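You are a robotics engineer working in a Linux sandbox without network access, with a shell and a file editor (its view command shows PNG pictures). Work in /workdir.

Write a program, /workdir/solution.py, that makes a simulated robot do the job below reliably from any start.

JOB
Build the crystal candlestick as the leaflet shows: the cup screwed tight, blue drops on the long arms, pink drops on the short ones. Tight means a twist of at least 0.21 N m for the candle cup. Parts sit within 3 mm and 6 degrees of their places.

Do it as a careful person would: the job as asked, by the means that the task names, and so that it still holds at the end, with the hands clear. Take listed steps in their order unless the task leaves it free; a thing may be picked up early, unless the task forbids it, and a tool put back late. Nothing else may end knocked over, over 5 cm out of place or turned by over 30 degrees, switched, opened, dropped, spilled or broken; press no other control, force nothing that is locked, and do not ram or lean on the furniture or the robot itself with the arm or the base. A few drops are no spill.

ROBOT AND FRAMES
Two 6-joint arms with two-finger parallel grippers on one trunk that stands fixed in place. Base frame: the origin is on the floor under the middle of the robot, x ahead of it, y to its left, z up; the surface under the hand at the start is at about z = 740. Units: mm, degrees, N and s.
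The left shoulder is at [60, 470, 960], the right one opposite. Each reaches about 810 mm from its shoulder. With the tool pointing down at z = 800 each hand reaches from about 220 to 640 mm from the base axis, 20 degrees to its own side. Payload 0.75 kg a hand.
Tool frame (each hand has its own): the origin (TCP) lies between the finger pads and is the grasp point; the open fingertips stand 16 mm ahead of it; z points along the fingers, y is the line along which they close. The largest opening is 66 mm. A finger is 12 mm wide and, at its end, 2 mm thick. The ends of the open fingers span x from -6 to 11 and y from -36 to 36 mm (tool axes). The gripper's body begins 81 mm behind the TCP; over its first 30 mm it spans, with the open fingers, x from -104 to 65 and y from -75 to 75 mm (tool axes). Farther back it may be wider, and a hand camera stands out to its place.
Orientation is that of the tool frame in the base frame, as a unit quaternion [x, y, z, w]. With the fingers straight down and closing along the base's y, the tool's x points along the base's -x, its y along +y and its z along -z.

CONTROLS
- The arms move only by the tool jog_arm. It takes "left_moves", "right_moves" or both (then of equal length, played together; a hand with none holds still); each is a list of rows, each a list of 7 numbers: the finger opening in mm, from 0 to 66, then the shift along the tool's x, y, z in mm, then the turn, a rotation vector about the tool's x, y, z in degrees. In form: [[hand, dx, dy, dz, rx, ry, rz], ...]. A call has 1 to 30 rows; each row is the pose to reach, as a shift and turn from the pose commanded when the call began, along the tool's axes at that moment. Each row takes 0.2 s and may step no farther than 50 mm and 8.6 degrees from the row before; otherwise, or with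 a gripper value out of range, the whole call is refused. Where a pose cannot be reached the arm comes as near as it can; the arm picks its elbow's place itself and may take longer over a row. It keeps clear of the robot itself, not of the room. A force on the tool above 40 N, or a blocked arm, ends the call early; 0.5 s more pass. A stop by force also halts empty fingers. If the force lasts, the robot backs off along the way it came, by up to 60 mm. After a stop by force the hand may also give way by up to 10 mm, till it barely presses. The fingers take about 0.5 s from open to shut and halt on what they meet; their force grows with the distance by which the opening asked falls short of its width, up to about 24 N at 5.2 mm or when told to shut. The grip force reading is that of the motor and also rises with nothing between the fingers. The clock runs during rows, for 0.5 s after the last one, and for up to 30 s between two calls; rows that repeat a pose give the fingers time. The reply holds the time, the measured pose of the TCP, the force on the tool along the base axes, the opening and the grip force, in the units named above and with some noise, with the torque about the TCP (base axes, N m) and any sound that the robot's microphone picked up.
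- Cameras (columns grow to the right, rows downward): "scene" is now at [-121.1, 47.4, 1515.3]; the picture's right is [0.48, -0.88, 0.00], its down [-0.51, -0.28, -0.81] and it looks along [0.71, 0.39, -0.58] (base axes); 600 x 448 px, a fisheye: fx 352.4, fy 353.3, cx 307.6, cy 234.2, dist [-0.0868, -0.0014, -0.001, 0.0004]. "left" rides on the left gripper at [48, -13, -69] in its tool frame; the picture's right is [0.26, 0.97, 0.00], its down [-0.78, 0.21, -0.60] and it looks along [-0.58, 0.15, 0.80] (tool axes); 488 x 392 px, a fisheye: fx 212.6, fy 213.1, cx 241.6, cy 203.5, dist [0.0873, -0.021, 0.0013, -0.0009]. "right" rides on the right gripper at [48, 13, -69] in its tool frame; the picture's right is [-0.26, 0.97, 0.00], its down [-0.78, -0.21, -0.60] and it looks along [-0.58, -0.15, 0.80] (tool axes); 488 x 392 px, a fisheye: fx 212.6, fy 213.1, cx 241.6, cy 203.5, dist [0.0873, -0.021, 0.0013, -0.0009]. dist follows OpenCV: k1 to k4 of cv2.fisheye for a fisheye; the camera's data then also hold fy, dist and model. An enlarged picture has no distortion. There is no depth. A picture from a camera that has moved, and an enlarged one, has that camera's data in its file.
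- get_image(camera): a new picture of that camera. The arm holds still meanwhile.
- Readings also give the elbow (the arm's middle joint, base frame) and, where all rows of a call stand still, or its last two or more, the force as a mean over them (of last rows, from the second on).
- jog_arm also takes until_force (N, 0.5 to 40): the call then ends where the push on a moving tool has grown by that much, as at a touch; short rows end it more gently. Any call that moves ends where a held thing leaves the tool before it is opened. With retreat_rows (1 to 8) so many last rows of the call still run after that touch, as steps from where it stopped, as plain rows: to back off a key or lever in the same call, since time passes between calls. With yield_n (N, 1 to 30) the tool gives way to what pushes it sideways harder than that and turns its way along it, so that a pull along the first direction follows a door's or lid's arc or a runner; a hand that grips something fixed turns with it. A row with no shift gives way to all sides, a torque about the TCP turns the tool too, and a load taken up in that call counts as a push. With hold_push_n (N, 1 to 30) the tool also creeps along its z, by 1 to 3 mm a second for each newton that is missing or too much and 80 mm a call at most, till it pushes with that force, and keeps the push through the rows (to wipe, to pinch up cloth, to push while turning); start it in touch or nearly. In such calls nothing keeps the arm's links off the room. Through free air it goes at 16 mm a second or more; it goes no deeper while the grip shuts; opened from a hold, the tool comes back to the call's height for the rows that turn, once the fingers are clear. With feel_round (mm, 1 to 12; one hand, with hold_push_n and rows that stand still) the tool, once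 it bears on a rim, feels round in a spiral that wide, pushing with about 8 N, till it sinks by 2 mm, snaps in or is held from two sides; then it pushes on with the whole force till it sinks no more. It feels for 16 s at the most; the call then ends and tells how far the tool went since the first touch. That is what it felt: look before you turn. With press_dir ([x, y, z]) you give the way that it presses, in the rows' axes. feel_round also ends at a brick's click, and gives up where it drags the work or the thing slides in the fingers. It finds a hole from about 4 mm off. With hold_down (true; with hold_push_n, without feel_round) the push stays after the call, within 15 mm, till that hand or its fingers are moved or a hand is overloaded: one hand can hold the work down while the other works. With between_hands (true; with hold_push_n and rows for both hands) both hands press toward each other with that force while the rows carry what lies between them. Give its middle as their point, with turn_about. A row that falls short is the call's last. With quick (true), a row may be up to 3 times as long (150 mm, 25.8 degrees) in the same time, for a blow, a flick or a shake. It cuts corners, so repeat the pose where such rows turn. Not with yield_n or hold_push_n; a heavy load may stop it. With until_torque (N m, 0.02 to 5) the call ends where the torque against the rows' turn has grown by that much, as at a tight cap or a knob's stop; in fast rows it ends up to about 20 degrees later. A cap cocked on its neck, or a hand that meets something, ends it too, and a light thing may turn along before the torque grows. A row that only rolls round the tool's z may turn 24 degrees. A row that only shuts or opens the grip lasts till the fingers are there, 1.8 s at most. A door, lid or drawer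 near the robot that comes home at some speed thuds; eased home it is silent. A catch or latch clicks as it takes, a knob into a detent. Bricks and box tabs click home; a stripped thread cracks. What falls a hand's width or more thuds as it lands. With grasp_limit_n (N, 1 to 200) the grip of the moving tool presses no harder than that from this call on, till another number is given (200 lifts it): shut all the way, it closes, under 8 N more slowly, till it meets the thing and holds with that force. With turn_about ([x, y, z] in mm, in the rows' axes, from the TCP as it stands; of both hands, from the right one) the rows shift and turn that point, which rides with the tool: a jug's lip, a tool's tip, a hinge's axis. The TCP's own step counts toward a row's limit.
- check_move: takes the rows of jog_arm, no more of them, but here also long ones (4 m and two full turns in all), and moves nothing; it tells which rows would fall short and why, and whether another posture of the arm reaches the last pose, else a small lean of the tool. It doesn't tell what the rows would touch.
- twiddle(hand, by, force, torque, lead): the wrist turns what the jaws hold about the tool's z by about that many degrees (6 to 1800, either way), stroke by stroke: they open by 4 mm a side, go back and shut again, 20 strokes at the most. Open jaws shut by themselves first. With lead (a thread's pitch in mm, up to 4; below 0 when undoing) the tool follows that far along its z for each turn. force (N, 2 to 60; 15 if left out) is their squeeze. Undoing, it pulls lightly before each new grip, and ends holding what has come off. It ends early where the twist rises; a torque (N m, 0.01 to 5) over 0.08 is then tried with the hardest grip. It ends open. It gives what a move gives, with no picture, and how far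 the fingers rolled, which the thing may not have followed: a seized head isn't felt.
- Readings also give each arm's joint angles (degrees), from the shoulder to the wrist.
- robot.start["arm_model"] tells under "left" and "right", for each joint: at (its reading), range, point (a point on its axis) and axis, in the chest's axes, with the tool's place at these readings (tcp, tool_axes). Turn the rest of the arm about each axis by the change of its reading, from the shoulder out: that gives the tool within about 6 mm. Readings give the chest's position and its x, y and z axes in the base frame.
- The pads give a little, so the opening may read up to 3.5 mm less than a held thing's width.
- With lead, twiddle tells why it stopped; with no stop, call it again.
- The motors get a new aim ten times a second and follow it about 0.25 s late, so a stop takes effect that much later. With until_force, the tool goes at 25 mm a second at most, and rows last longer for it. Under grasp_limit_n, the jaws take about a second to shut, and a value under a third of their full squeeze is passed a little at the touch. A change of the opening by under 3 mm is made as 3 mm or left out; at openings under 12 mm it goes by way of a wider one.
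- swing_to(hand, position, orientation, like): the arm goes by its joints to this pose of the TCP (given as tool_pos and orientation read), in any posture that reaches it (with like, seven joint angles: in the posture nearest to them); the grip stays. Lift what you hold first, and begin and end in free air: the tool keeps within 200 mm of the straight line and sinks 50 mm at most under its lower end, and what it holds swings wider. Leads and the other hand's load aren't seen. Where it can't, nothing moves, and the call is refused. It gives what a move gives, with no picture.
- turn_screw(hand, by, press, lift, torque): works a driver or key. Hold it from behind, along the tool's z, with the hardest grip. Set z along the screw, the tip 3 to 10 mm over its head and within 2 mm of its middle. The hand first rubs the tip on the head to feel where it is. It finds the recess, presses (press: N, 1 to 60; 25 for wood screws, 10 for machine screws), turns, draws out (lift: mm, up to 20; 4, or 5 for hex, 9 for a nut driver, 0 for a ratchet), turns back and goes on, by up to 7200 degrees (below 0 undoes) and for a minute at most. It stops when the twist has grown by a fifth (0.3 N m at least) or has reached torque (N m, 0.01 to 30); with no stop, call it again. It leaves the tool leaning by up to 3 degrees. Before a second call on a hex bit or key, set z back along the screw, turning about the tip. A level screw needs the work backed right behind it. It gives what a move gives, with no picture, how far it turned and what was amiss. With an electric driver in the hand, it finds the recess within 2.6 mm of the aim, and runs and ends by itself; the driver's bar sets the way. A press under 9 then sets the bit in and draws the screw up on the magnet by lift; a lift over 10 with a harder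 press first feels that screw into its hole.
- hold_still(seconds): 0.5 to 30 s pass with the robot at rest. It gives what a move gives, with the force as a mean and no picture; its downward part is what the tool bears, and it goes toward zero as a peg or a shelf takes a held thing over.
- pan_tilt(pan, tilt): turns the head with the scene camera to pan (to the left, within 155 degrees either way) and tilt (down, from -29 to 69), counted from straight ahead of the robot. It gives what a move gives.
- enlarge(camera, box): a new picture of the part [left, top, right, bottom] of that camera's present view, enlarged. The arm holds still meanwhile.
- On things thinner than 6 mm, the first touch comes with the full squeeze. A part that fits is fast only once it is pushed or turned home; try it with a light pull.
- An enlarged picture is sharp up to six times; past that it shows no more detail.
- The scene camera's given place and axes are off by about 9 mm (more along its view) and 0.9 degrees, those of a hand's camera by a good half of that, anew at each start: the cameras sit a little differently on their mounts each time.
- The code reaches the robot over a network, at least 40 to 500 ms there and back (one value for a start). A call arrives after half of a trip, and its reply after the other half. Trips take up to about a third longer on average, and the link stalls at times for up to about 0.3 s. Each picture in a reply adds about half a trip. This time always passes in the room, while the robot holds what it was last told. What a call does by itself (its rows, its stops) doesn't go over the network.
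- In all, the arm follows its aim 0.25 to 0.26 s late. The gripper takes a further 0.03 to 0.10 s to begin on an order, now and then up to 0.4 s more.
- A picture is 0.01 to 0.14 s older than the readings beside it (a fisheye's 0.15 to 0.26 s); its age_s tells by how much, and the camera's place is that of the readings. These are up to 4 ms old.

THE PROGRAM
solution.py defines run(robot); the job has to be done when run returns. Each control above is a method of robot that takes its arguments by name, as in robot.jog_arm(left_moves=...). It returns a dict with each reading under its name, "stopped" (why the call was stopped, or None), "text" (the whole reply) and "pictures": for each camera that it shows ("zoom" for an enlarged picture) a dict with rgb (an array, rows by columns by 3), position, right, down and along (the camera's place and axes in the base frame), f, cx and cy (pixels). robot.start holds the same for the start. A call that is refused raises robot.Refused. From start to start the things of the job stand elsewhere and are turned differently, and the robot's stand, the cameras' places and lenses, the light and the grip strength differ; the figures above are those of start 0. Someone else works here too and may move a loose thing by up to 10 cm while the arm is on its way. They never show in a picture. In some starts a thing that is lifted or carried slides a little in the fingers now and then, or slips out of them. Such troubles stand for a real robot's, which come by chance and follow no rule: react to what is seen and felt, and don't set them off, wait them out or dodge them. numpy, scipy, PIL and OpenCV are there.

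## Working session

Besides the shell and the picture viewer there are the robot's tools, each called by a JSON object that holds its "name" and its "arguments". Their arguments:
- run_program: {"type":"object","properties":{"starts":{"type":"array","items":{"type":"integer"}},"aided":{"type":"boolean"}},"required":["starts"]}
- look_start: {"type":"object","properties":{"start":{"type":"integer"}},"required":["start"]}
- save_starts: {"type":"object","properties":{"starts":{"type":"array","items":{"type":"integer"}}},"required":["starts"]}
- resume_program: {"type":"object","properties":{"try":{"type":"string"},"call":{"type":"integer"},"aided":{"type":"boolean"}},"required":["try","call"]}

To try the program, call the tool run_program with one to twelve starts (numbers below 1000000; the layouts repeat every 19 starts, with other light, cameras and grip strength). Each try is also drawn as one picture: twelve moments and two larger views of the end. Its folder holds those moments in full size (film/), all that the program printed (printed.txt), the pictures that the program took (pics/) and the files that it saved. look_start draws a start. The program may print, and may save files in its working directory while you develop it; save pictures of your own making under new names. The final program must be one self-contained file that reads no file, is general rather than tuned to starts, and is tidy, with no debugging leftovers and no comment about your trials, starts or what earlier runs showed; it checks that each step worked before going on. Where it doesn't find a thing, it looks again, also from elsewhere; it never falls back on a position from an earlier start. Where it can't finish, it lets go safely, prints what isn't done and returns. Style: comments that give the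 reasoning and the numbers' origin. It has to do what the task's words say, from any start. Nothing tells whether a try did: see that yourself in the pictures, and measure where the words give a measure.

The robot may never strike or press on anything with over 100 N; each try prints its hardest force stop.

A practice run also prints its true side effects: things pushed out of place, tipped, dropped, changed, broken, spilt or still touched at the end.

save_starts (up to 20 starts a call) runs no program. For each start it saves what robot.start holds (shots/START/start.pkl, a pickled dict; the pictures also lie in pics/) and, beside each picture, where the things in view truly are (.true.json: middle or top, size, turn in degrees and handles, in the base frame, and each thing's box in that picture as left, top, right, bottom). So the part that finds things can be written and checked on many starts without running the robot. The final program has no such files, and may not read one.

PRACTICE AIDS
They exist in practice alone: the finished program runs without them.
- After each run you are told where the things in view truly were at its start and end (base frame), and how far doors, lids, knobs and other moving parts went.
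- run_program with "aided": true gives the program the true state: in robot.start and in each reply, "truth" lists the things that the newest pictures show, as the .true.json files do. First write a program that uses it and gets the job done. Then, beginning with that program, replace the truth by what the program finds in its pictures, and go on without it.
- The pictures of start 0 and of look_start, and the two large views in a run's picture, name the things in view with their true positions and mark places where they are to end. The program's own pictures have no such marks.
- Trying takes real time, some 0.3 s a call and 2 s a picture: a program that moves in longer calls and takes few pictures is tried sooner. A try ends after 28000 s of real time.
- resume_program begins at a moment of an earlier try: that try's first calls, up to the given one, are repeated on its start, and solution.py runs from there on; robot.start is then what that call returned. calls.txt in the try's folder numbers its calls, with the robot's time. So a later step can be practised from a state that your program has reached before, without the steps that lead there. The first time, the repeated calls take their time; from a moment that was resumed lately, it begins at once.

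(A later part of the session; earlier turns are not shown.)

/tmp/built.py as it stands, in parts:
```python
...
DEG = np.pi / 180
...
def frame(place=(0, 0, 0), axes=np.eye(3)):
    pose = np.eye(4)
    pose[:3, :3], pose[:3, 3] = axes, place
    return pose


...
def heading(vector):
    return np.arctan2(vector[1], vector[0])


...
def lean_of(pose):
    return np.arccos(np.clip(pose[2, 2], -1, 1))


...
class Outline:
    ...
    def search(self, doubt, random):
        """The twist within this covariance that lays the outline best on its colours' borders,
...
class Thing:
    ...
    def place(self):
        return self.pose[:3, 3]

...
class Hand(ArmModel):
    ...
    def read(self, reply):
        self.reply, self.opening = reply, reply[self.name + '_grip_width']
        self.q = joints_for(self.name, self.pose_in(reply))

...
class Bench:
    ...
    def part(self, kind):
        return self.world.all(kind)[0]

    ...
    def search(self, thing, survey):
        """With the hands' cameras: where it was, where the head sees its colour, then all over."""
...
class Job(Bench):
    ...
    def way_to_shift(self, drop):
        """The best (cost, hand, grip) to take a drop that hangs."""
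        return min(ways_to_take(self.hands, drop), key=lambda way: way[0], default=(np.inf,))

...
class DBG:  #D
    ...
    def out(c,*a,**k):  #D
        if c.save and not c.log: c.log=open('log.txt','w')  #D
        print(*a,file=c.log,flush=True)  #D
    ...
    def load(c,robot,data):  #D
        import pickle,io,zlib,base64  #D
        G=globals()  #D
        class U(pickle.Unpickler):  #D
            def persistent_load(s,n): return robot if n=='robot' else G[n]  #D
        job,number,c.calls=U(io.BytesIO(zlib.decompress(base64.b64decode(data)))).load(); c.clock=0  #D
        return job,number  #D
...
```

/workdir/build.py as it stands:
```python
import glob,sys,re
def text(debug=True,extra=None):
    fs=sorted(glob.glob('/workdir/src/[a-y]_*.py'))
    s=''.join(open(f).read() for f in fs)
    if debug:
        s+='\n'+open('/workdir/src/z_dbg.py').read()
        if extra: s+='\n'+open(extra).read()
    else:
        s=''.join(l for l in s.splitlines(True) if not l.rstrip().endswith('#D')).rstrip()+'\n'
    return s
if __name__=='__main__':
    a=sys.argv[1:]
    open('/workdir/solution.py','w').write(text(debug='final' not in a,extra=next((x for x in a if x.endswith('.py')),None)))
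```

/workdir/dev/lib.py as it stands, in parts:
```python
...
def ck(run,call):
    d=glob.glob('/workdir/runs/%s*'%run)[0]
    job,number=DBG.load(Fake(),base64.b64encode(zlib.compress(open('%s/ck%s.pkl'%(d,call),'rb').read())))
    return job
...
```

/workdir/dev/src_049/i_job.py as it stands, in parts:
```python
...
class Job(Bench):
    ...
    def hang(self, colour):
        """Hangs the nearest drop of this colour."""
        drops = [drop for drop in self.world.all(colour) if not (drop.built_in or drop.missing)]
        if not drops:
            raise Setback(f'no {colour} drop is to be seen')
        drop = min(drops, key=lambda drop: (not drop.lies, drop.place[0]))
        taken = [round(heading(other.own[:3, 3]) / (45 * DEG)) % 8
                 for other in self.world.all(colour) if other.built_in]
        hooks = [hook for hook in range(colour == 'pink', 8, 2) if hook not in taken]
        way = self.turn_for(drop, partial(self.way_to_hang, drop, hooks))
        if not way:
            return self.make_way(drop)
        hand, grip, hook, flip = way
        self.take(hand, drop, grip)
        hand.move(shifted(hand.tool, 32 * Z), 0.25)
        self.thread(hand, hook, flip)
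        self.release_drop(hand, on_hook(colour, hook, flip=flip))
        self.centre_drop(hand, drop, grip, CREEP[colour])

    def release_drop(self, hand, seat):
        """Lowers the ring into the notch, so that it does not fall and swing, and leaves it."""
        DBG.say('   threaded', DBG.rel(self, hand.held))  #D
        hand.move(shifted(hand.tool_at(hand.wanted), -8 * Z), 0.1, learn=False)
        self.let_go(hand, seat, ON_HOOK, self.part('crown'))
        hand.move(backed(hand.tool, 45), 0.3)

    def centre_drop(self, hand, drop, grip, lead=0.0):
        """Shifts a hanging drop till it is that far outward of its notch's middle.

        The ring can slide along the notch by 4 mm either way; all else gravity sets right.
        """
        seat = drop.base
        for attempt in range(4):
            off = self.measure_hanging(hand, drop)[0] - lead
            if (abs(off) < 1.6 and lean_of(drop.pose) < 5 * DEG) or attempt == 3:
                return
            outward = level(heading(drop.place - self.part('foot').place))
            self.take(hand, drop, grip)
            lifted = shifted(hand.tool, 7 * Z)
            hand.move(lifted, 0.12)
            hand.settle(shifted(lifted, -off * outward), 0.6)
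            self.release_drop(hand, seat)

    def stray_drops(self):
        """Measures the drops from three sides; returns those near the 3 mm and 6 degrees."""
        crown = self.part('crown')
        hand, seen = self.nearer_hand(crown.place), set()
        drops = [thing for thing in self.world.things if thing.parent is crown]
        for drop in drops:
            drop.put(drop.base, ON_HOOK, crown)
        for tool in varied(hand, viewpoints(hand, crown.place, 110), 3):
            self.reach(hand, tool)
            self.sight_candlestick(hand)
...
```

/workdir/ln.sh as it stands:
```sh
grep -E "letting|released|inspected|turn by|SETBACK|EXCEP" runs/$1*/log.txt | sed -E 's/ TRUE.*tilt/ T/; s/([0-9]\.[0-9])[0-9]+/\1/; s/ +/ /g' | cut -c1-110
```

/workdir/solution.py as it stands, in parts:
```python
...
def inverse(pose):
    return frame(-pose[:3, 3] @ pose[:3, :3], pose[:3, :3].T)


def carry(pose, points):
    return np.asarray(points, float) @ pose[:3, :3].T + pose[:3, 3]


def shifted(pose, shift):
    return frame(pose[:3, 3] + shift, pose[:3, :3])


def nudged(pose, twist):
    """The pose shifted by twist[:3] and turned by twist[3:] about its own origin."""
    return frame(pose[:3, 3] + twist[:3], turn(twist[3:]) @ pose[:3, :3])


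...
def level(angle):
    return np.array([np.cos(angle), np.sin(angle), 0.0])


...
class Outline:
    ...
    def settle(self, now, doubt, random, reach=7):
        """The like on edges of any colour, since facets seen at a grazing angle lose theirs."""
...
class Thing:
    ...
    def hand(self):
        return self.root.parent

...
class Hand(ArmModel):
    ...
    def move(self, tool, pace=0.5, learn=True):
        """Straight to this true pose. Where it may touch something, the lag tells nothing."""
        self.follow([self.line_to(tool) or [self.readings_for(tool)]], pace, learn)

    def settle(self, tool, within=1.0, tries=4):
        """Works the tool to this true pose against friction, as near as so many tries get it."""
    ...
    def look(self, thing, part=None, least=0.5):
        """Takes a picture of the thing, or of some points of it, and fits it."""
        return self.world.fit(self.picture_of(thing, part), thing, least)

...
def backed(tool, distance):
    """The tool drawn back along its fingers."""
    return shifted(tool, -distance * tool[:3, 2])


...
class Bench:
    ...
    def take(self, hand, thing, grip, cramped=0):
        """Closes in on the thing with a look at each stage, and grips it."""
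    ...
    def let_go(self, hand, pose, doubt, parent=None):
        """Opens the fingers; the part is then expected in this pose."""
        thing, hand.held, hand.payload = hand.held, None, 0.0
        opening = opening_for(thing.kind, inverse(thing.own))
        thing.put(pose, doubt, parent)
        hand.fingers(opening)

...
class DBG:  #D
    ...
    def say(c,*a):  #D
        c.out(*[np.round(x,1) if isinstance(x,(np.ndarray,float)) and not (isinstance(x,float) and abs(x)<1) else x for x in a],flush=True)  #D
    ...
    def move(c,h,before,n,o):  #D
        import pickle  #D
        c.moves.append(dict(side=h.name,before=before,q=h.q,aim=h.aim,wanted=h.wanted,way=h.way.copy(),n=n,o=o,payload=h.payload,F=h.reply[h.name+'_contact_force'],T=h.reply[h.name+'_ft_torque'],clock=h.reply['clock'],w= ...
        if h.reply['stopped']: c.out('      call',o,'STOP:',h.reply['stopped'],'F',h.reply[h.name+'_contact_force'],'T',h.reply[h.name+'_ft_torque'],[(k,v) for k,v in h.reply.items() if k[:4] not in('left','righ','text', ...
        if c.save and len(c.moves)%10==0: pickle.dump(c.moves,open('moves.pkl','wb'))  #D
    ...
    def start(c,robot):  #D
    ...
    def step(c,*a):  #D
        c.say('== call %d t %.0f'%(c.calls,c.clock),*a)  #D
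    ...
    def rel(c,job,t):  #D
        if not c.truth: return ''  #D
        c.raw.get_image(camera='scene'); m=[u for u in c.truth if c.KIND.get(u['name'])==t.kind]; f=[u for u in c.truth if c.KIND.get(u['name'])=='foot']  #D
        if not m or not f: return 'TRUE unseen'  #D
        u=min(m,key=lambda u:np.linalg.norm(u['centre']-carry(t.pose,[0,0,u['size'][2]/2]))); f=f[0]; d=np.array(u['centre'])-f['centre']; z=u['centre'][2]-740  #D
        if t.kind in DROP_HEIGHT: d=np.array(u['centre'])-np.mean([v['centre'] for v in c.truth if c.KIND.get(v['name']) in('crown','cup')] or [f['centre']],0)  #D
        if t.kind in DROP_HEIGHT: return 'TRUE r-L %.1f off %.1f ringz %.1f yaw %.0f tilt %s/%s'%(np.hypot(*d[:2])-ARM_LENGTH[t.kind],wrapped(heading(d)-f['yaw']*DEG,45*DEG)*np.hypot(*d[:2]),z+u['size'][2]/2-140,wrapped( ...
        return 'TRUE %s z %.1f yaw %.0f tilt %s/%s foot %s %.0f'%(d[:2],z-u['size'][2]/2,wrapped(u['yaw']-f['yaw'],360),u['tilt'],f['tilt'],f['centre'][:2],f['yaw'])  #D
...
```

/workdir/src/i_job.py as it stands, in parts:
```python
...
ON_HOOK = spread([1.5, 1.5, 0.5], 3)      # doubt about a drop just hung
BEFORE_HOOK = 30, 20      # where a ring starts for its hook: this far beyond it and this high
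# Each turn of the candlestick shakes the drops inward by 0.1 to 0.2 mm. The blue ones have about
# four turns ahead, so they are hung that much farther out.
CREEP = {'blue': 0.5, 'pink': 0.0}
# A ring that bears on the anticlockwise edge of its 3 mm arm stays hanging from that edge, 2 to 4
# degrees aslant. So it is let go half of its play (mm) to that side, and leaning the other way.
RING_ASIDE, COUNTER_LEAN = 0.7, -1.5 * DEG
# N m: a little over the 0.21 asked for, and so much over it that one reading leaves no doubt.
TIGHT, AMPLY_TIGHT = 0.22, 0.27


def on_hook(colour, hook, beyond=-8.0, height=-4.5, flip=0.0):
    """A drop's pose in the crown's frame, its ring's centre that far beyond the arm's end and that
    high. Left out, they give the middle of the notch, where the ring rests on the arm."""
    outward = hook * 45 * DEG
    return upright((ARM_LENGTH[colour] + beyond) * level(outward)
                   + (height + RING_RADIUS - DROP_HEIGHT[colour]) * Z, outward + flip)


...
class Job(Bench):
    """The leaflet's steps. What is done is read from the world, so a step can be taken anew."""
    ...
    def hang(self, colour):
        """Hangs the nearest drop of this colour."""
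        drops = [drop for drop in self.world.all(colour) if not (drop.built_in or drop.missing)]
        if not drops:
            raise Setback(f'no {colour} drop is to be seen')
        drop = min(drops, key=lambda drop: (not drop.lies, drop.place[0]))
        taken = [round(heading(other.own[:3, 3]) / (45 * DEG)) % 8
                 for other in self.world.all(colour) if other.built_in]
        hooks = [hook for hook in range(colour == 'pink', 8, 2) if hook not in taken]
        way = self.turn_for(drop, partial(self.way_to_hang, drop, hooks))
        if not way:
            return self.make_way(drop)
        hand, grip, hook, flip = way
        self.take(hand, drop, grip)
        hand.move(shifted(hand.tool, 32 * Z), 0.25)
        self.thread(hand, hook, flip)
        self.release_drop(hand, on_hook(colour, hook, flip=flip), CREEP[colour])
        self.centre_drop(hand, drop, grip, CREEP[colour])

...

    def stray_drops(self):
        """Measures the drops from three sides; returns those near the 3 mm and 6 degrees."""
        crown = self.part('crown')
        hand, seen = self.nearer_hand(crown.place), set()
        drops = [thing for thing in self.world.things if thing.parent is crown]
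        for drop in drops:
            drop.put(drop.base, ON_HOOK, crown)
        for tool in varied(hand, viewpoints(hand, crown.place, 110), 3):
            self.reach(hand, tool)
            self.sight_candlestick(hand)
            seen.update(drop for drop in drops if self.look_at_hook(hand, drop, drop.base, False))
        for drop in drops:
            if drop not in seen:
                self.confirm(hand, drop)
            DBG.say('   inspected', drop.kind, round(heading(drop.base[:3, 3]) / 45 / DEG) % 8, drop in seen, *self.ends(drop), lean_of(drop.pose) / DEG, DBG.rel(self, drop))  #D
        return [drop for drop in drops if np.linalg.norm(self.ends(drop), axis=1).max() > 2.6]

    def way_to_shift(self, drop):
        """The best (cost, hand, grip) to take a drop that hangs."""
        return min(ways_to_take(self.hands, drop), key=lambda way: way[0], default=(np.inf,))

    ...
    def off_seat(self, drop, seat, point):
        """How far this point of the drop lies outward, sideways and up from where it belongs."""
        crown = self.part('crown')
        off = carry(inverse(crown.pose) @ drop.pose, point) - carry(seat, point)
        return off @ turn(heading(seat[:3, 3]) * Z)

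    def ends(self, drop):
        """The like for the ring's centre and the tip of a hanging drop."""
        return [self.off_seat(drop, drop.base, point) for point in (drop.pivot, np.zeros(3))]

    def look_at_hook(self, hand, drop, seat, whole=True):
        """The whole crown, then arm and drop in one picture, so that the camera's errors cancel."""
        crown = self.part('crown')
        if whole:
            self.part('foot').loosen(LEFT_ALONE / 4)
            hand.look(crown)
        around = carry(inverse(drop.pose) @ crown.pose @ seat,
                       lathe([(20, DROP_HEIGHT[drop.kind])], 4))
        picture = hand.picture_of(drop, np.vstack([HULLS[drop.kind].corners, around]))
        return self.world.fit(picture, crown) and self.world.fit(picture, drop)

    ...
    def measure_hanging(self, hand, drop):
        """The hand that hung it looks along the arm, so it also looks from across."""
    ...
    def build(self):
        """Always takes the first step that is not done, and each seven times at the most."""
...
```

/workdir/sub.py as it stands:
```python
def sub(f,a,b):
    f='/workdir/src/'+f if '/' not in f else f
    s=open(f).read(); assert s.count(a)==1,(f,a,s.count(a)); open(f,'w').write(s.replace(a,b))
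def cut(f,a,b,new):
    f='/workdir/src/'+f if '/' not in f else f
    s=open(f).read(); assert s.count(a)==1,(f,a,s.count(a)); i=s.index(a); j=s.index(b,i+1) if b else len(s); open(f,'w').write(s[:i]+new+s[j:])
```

View /tmp/m3.png

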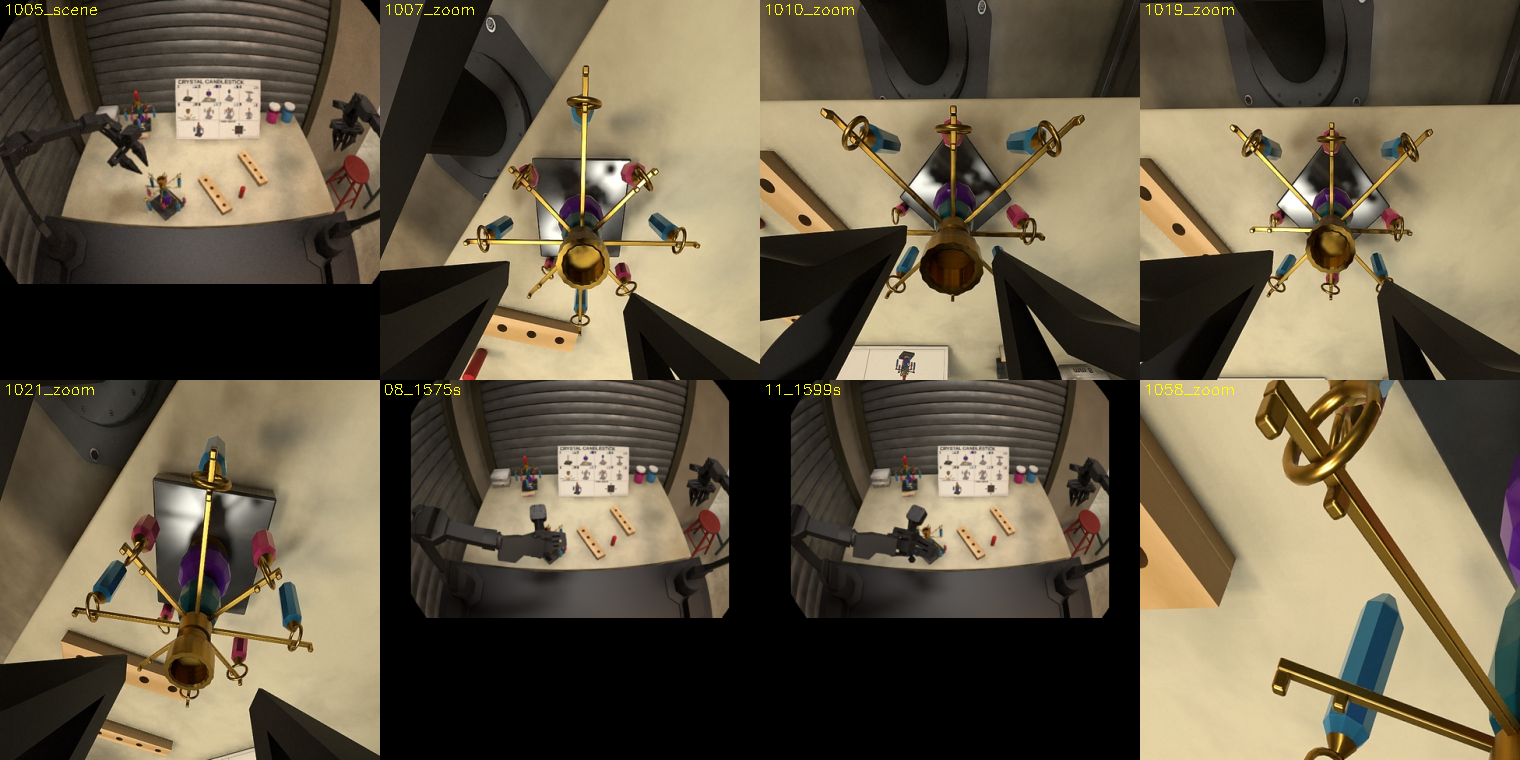

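```bash
cd /workdir && for n in 300 301 302 362 500 753 800 943; do echo "$(sed -n ${n}p runs/052*/calls.txt) | $(sed -n ${n}p runs/053*/calls.txt)"; done; head -3 runs/053*/calls.txt; wc -l runs/05[23]*/calls.txt; ls runs/052*/pics | head -3; ls runs/052*/pics | sort -n | tail -2; ls runs/052*/film; python3 - <<'E'
import pickle,numpy as np,glob
np.set_printoptions(suppress=True,precision=2,linewidth=170)
exec(open('dev/lib.py').read())
j=ck('052',943); print(j.part('foot').place, j.part('crown').place)
for h in j.hands: print(h.name,h.reply['clock'],h.reply[h.name+'_tool_pos'])
import json
print(json.load(open(glob.glob('runs/053*/pics/1005_scene.json')[0])))
E
```

```text
300 573.8 s jog_arm | 300 573.8 s jog_arm
301 575.9 s jog_arm | 301 575.9 s jog_arm
302 581.2 s jog_arm | 302 581.2 s jog_arm
362 668.1 s get_image | 362 668.2 s get_image
500 911.3 s enlarge | 500 911.2 s enlarge
753 1273.2 s get_image | 753 1273.0 s get_image
800 1345.8 s enlarge | 800 1345.6 s enlarge
943 1519.2 s get_image | 943 1519.0 s get_image
1 1.4 s pan_tilt
2 1.6 s get_image
3 3.8 s swing_to
  986 runs/052_start62/calls.txt
 1006 runs/053_start62/calls.txt
 1992 total
1001_zoom.json
1001_zoom.png
1002_zoom.json
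1029_scene.json
1029_scene.png
00_0s.png
01_703s.png
02_1107s.png
03_1271s.png
04_1364s.png
05_1400s.png
06_1518s.png
07_1563s.png
08_1577s.png
09_1578s.png
10_1579s.png
11_1580s.png
[315.54 110.39 740.02] [315.42 109.94 869.96]
left 1512.1 [344.0, 169.0, 954.6]
right 1329.6 [327.4, -501.7, 1051.2]
{'position': [-116.6, -0.0, 1500.0], 'right': [-0.0002, -1.0, 0.0], 'down': [-0.7073, 0.0002, -0.7069], 'along': [0.7069, -0.0002, -0.7073], 'f': 352.4, 'cx': 307.6, 'cy': 234.2, 'fy': 353.3, 'dist': [-0.0868, -0.0014, -0.001, 0.0004], 'model': 'fisheye', 'age_s': 0.237}
```

```bash
cd /workdir; sed -n 1,168p src/g_plan.py; cat > /tmp/c.py <<'E'
exec(open('/workdir/dev/lib.py').read())
import re
for d in sorted(glob.glob('/workdir/runs/035_start*'))+sorted(glob.glob('/workdir/runs/032_start4[1-6]')):
    m=re.search(r'call (\d+) t \d+ MARK look the drops',open(d+'/log.txt').read())
    if not m: continue
    j=ck(d.split('/')[-1],m[1]); f=j.part('foot'); out=[]
    for t in j.world.things: t.name=t.kind
    for t in j.world.things:
        if t.parent is j.part('crown'):
            w=j.way_to_shift(t); out.append((heading(t.place-f.place)/DEG,t.kind[0],w[0],w[1].name[0] if len(w)>1 else '-',lean_of(frame(axes=-w[2][:3,:3]))/DEG if len(w)>1 else 0))
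    print(d[-2:],f.place[:2].round(),' '.join('%.0f%s:%.1f%s%.0f'%o for o in sorted(out)))
E
python3 /tmp/c.py
```

```text
# ---------------------------------------------------------------- choosing grips and places

# The least that a plan leaves: mm round the fingers, mm round the rest of the arm, and degrees of
# the elbow's range. Once under way, the barest will do.
CLEARANCE, CRAMPED, BAREST = (3, 8, 7), (1, 5, 3), (0, 2, 0)
EASY_ROOM = np.array([10, 10, 32, 40, 20, 40])     # degrees left to each joint for an easy pose
TILTS = np.array([0, 10, 20, 30, 40, 50, -12, -25]) * DEG


def by_ends(grip):
    """Whether the fingers close along the part's axis; a grip is the tool's pose in its frame."""
    return abs(grip[2, 1]) > 0.7


def width_at(kind, grip):
    """How wide the part is where this grip takes it."""
    if by_ends(grip):
        return HEIGHT[kind]
    height = carry(grip, GRIPS[kind][1] * Z)[2]
    return min(GRIPS[kind], SIDE_GRIPS[kind], key=lambda hold: abs(hold[0] - height))[2]


def opening_for(kind, grip=None, cramped=False):
    """Open by 10 mm a side, and less where neighbours stand near."""
    width = GRIPS[kind][2] if grip is None else width_at(kind, grip)
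    return min(OPEN, width + (9 if cramped else 14 if kind in DROP_HEIGHT else 20))


def grip_pose(kind, yaw, tilt, grips=GRIPS):
    """With the pads on the part's sides."""
    height, ahead, _ = grips[kind]
    axes = tool_axes(yaw, tilt)
    return frame(height * Z - ahead * axes[:, 2], axes)


def end_grip(kind, yaw, sign):
    """With the pads on the part's two ends."""
    return frame(HEIGHT[kind] / 2 * Z - GRIPS[kind][1] * level(yaw),
                 tool_axes(yaw, 90 * DEG) @ turn(sign * 90 * DEG * Z))


def over_table(kind, pose, grip):
    """The grip on a part that lies in this pose, drawn back till the fingertips are 3 mm over the
    table; None if they then no longer reach 2 mm past its axis."""
    fingers = finger_solids(grip, opening_for(kind, grip, cramped=True))
    tips = np.vstack([carry(finger, piece.corners) for piece, finger in fingers[::2]])
    back = max(0.0, TABLE + 3.1 - carry(pose, tips)[:, 2].min()) / -(pose @ grip)[2, 2]
    past = (tips - back * grip[:3, 2]) @ level(heading(grip[:, 2]))
    return backed(grip, back) if past.max() > 2 else None


def underside(thing):
    """The heading, in its own frame, of the side that a part lies on, or would be laid on."""
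    return heading(thing.own[2] * (1 if thing.hand else -1))


def strain(hand, tool, elbow_room):
    """A cost of this pose for the arm: nearly stretched, wrist near its limits; else infinite."""
    q = joints_for(hand.name, tool)
    room = np.minimum(q - JOINT_LOW, JOINT_HIGH - q) / DEG
    if room.min() < 0 or room[2] < elbow_room:
        return np.inf
    tight = np.maximum(0, 1 - room / EASY_ROOM)
    return tight ** 2 @ [3, 3, 5, 3, 3, 3] + abs(q[5]) / 3


def stretch(hand, tool):
    """A further cost of this pose under a heavy load. The force is reckoned from the joints'
    torques, and a straighter elbow magnifies their friction in it, up to the 40 N of a stop."""
    bend = joints_for(hand.name, tool)[2] - ELBOW_BEND
    return (max(0, 65 - bend / DEG) / 12) ** 2


def pose_cost(hand, tools, points, opening, least=CLEARANCE):
    """The worst strain and crowding over these tool poses; infinite if one is barred."""
    cost = max(strain(hand, tool, least[2]) for tool in tools)
    if np.isinf(cost):
        return cost
    gaps = np.min([hand.room(tool, points, opening) for tool in tools], axis=0)
    if (gaps < least[:2]).any():
        return np.inf
    return cost + 3 * (np.maximum(0, 1 - gaps / [12, 25]) ** 2).sum()


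def backed(tool, distance):
    """The tool drawn back along its fingers."""
    return shifted(tool, -distance * tool[:3, 2])


def grips_for(thing, cramped):
    """Yields each grip worth trying on a part that stands, after a cost for the tool's lean."""
    step = 180 if thing.kind in DROP_HEIGHT else 5 if cramped else 15
    tilts = np.arange(-25, 56, 5) * DEG if cramped else TILTS
    for tilt, yaw in itertools.product(tilts, np.arange(0, 360, step) * DEG):
        yield abs(tilt) + (tilt < 0) / 2, grip_pose(thing.kind, yaw, tilt)


def grips_for_lying(thing, cramped):
    """The like for a fallen part. Taken aslant by about 45 degrees, it can be turned by a right
    angle and set down with the opposite slant. If its side is blocked, its ends may be free."""
    kind, pose = thing.kind, thing.pose
    yaws, tilts = underside(thing) + np.arange(0, 360, 10) * DEG, np.arange(5, 136, 5) * DEG
    grips = [(0, grip_pose(kind, yaw, sign * tilt, SIDE_GRIPS))
             for yaw, sign, tilt in itertools.product(yaws, (1, -1), tilts)]
    if cramped and HEIGHT[kind] + 9 <= OPEN:
        grips += [(1, end_grip(kind, yaw, sign)) for yaw in yaws for sign in (1, -1)]
    for cost, grip in grips:
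        slope, steepness = abs(pose[2] @ grip[:, 1]), -pose[2] @ grip[:, 2]
        if steepness > np.cos(52 * DEG) and slope < np.sin((32 if cramped else 4) * DEG):
            grip = over_table(kind, pose, grip)
            if grip is not None:
                yield cost + np.arccos(min(steepness, 1)) + 3 * slope, grip


def ways_to_take(hands, thing, cramped=0):
    """Yields (cost, hand, grip) of each way in which the thing can be taken and lifted.

    For a place that is cramped (1) or very cramped (2) it tries more turns and tilts and opens
    less. There, and for a part that lies flat on the table, it makes do with less room.
    """
    points = hands[0].world.obstacles([thing])
    least = (CLEARANCE, CRAMPED, BAREST)[min(2, cramped + thing.lies)]
    grips = (grips_for_lying if thing.lies else grips_for)(thing, cramped)
    for (lean, grip), hand in itertools.product(grips, hands):
        tool = thing.pose @ grip
        cost = pose_cost(hand, [tool, backed(tool, 50), shifted(tool, 30 * Z)], points,
                         opening_for(thing.kind, grip, cramped), least)
        if np.isfinite(cost):
            yield cost + lean + (thing.kind == 'foot') * stretch(hand, tool), hand, grip


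def ease_of_taking(hands, thing):
    """The cost of the best grip, capped; the search ends at the first that is good enough."""
    least = 20.0
    for way in ways_to_take(hands, thing):
        least = min(least, way[0])
        if least < 2.5:
            return 2.5
    return least


def best_setting(hand, kind, grip, poses, rise, skip=(), least=CLEARANCE):
    """Of these poses for a part held by this grip, the easiest to come down on: (cost, pose)."""
    points = hand.world.obstacles(skip)
    costs = [pose_cost(hand, [pose @ grip, shifted(pose @ grip, rise * Z)], points,
                       opening_for(kind, grip), least) for pose in poses]
    return min(costs), poses[int(np.argmin(costs))]


def best_way(hands, thing, goals, rise, cramped):
    """The hand and grip that best serve to take the thing and to set it into a goal, if any."""
    best, least, onward = None, np.inf, {}
    for cost, hand, grip in sorted(ways_to_take(hands, thing, cramped), key=lambda way: way[0]):
        if not goals:
            return hand, grip
        if cost >= least:
            break
        if by_ends(grip):
            continue
        # Goals are turned in even steps, and grips that differ by such a step fare alike.
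        rest = round(heading(grip[:, 1]) / DEG) % (360 // len(goals))
        key = hand, rest, *grip[2, :3].round(3)
        if key not in onward:
            onward[key] = best_setting(hand, thing.kind, grip, goals, rise, [thing])[0]
        if cost + onward[key] < least:
            best, least = (hand, grip), cost + onward[key]
    return best

60 [320. 126.] -151b:0.5l0 -106p:0.2r10 -61b:0.3l0 -18p:0.5l0 27b:0.6l0 73p:0.4l0 119b:0.1l0 164p:0.2l0
61 [305.  32.] -180b:0.4l0 -136p:0.1r0 -91b:0.2r0 -47p:0.4l0 -4b:0.5l0 45p:0.5l0 90b:0.2l0 134p:0.1l0
62 [316. 112.] -180p:0.4l0 -132b:0.3r10 -88p:0.3r10 -44b:0.3l0 2p:0.6l0 47b:0.5l0 93p:0.2l0 137b:0.1l0
63 [431. 110.] -161b:0.4l0 -116p:0.4r20 -72b:1.3r40 -26p:1.5l0 18b:0.9l0 65p:0.5l0 108b:0.2l0 153p:0.1l0
64 [357. 147.] -144b:0.5l0 -98p:0.5r20 -52b:0.3l0 -9p:0.5l0 34b:0.6l0 84p:0.3l0 128b:0.1l0 171p:0.3l0
65 [321.  69.] -171p:0.4l0 -127b:0.1r0 -81p:0.2r0 -38b:0.3l0 8p:0.6l0 53b:0.5l0 99p:0.2l0 143b:0.1l0
66 [329. 111.] -141b:0.4r10 -96p:0.3r10 -53b:0.3l0 -8p:0.6l0 39b:0.6l0 85p:0.3l0 129b:0.0l0 174p:0.3l0
67 [314. 128.] -148b:0.5r10 -102p:0.3r10 -57b:0.2l0 -11p:0.7l0 34b:0.5l0 77p:0.3l0 123b:0.0l0 169p:0.3l0
68 [322.  60.] -162p:0.5l0 -118b:0.0r0 -73p:0.3r0 -29b:0.4l0 19p:0.6l0 61b:0.4l0 106p:0.1l0 152b:0.2l0
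69 [318. 108.] -173p:0.4l0 -130b:0.3r10 -84p:0.4r10 -38b:0.4l0 5p:0.7l0 52b:0.5l0 96p:0.2l0 142b:0.1l0
70 [309. 110.] -165p:0.4l0 -121b:0.2r0 -78p:0.4l0 -31b:0.4l0 12p:0.7l0 58b:0.5l0 105p:0.2l0 149b:0.1l0
71 [317.  67.] -172p:0.4l0 -130b:0.1r0 -82p:0.2r0 -37b:0.4l0 2p:0.7l0 52b:0.5l0 95p:0.2l0 141b:0.1l0
41 [322. 128.] -161b:0.5l0 -114p:0.3r10 -70b:0.3l0 -24p:0.6l0 20b:0.6l0 64p:0.4l0 111b:0.1l0 157p:0.2l0
42 [297.  37.] -170b:0.4r0 -124p:0.1r0 -79b:0.2r0 -34p:0.5r0 10b:0.6l0 55p:0.4l0 101b:0.2l0 144p:0.2l0
43 [324. 105.] -168p:0.4l0 -125b:0.3r10 -80p:0.4l0 -34b:0.3l0 12p:0.7l0 56b:0.5l0 103p:0.2l0 147b:0.1l0
44 [427. 128.] -158b:0.4l0 -112p:0.6r30 -69b:1.2l0 -21p:0.8l0 22b:0.6l0 68p:0.5l0 111b:0.2l0 158p:0.1l0
45 [357. 157.] -154b:0.5l0 -107p:0.6r20 -62b:0.3l0 -19p:0.4l0 23b:0.6l0 71p:0.4l0 117b:0.1l0 163p:0.2l0
46 [317.  74.] -140b:0.2r0 -94p:0.1r0 -49b:0.3l0 -3p:0.6l0 42b:0.5l0 86p:0.3l0 132b:0.0l0 177p:0.3l0
```

```bash
cd /workdir && python3 - <<'E'
from sub import sub,cut
f='i_job.py'
cut(f,"# Each turn of the candlestick shakes","# N m: a little over",'''# A ring that bears on the anticlockwise edge of its 3 mm arm stays hanging from that edge, 2 to 4
# degrees aslant. So it is let go a little (mm) toward that edge, and leaning away from it.
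RING_ASIDE, COUNTER_LEAN = 0.7, -1.5 * DEG
# How far (mm) either end of a drop may be off its place: just after it was set, and at the last
# look. That leaves 0.8 of the 3 mm for the measure's error, and keeps the lean under 6 degrees.
WELL_SET, STRAYED = 1.6, 2.2
''')
cut(f,"        self.release_drop(hand, on_hook(colour, hook, flip=flip), CREEP","    def stray_drops",'''        self.release_drop(hand, on_hook(colour, hook, flip=flip))
        self.centre_drop(hand, drop, grip)

    def release_drop(self, hand, seat, lead=0.0):
        """Lets go with the ring just over the notch, that far outward of its middle, so that the
        drop neither falls nor swings."""
        crown, drop = self.part('crown'), hand.held
        ring, outward = frame(carry(seat, drop.pivot)), level(heading(seat[:3, 3]))
        shift = lead * outward + RING_ASIDE * np.cross(Z, outward) + 0.7 * Z
        goal = nudged(ring, np.r_[shift, COUNTER_LEAN * outward]) @ inverse(ring) @ seat
        tool = crown.pose @ goal @ inverse(drop.own)
        hand.move(tool, 0.1, learn=False)
        hand.settle(tool, 0.7, 12)
        DBG.say('   letting go', self.off_seat(drop, seat, drop.pivot), self.off_seat(drop, seat, 0 * Z))  #D
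        self.let_go(hand, seat, ON_HOOK, crown)
        hand.move(backed(hand.tool, 45), 0.3)

    def centre_drop(self, hand, drop, grip):
        """Sets a hanging drop anew till it hangs plumb from the middle of its notch.

        The ring can slide along the notch by 4 mm either way, and friction holds it where it is.
        """
        seat = drop.base
        for attempt in range(5):
            self.measure_hanging(hand, drop)
            if self.misfit(drop) < WELL_SET or attempt == 4:
                return
            off = self.off_seat(drop, seat, drop.pivot)[0]
            self.take(hand, drop, grip)
            self.look_at_hook(hand, drop, seat)
            # The hand looks along the arm, so along it only a shift from here can be trusted.
            lead = self.off_seat(drop, seat, drop.pivot)[0] - off
            hand.move(shifted(hand.tool, 5 * Z), 0.12)
            self.release_drop(hand, seat, lead)

''')
sub(f,'''"""Measures the drops from three sides; returns those near the 3 mm and 6 degrees."""''','''"""Measures the drops from three sides and returns those that have strayed."""''')
cut(f,"            DBG.say('   inspected'","    def way_to_shift",'''            DBG.say('   inspected', drop.kind, round(heading(drop.base[:3, 3]) / 45 / DEG) % 8, drop in seen, self.off_seat(drop, drop.base, drop.pivot), self.off_seat(drop, drop.base, 0 * Z), lean_of(drop.pose) / DEG, DBG.rel(self, drop))  #D
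        return [drop for drop in drops if self.misfit(drop) > STRAYED]

''')
cut(f,"    def ends(self, drop):","    def look_at_hook",'''    def misfit(self, drop):
        """How far a hanging drop is off its place, at its ring or its tip, whichever is worse."""
        return max(np.linalg.norm(self.off_seat(drop, drop.base, end))
                   for end in (drop.pivot, np.zeros(3)))

''')
sub(f,"*self.ends(drop), lean_of","self.off_seat(drop, drop.base, drop.pivot), self.off_seat(drop, drop.base, 0 * Z), lean_of")
E
cat > dev/x_end.py <<'E'
# dev only: the whole job, then the drops are measured once more after the candle is in
def run(robot):
    J=Job(DBG.start(robot)); DBG.quiet=2; J.build()
    DBG.step('turn by none: AFTER CANDLE'); J.attempt('measure',J.stray_drops); J.attempt('park',J.overview)
E
python3 build.py dev/x_end.py && python3 -m py_compile solution.py && grep -n "creep\|CREEP\|self.ends" solution.py; sed -n '/def stray_drops/,/def look_at_hook/p' src/i_job.py | grep -v '#D'
```

```text
    def stray_drops(self):
        """Measures the drops from three sides and returns those that have strayed."""
        crown = self.part('crown')
        hand, seen = self.nearer_hand(crown.place), set()
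        drops = [thing for thing in self.world.things if thing.parent is crown]
        for drop in drops:
            drop.put(drop.base, ON_HOOK, crown)
        for tool in varied(hand, viewpoints(hand, crown.place, 110), 3):
            self.reach(hand, tool)
            self.sight_candlestick(hand)
            seen.update(drop for drop in drops if self.look_at_hook(hand, drop, drop.base, False))
        for drop in drops:
            if drop not in seen:
                self.confirm(hand, drop)
        return [drop for drop in drops if self.misfit(drop) > STRAYED]

    def way_to_shift(self, drop):
        """The best (cost, hand, grip) to take a drop that hangs."""
        return min(ways_to_take(self.hands, drop), key=lambda way: way[0], default=(np.inf,))

    def check_drops(self):
        """Turning the candlestick shakes the drops that already hang, so all are looked over."""
        for _ in range(3):
            strays = self.stray_drops()
            if not strays:
                break
            for drop in strays:
                hand, grip = self.turn_for(drop, partial(self.way_to_shift, drop))
                hand.grip = opening_for(drop.kind)
                self.reach(hand, backed(drop.pose @ grip, 45))
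                drop.put(drop.base, ON_HOOK, drop.parent)
                self.centre_drop(hand, drop, grip)
        self.drops_checked = True

    def off_seat(self, drop, seat, point):
        """How far this point of the drop lies outward, sideways and up from where it belongs."""
        crown = self.part('crown')
        off = carry(inverse(crown.pose) @ drop.pose, point) - carry(seat, point)
        return off @ turn(heading(seat[:3, 3]) * Z)

    def misfit(self, drop):
        """How far a hanging drop is off its place, at its ring or its tip, whichever is worse."""
        return max(np.linalg.norm(self.off_seat(drop, drop.base, end))
                   for end in (drop.pivot, np.zeros(3)))

    def look_at_hook(self, hand, drop, seat, whole=True):
```

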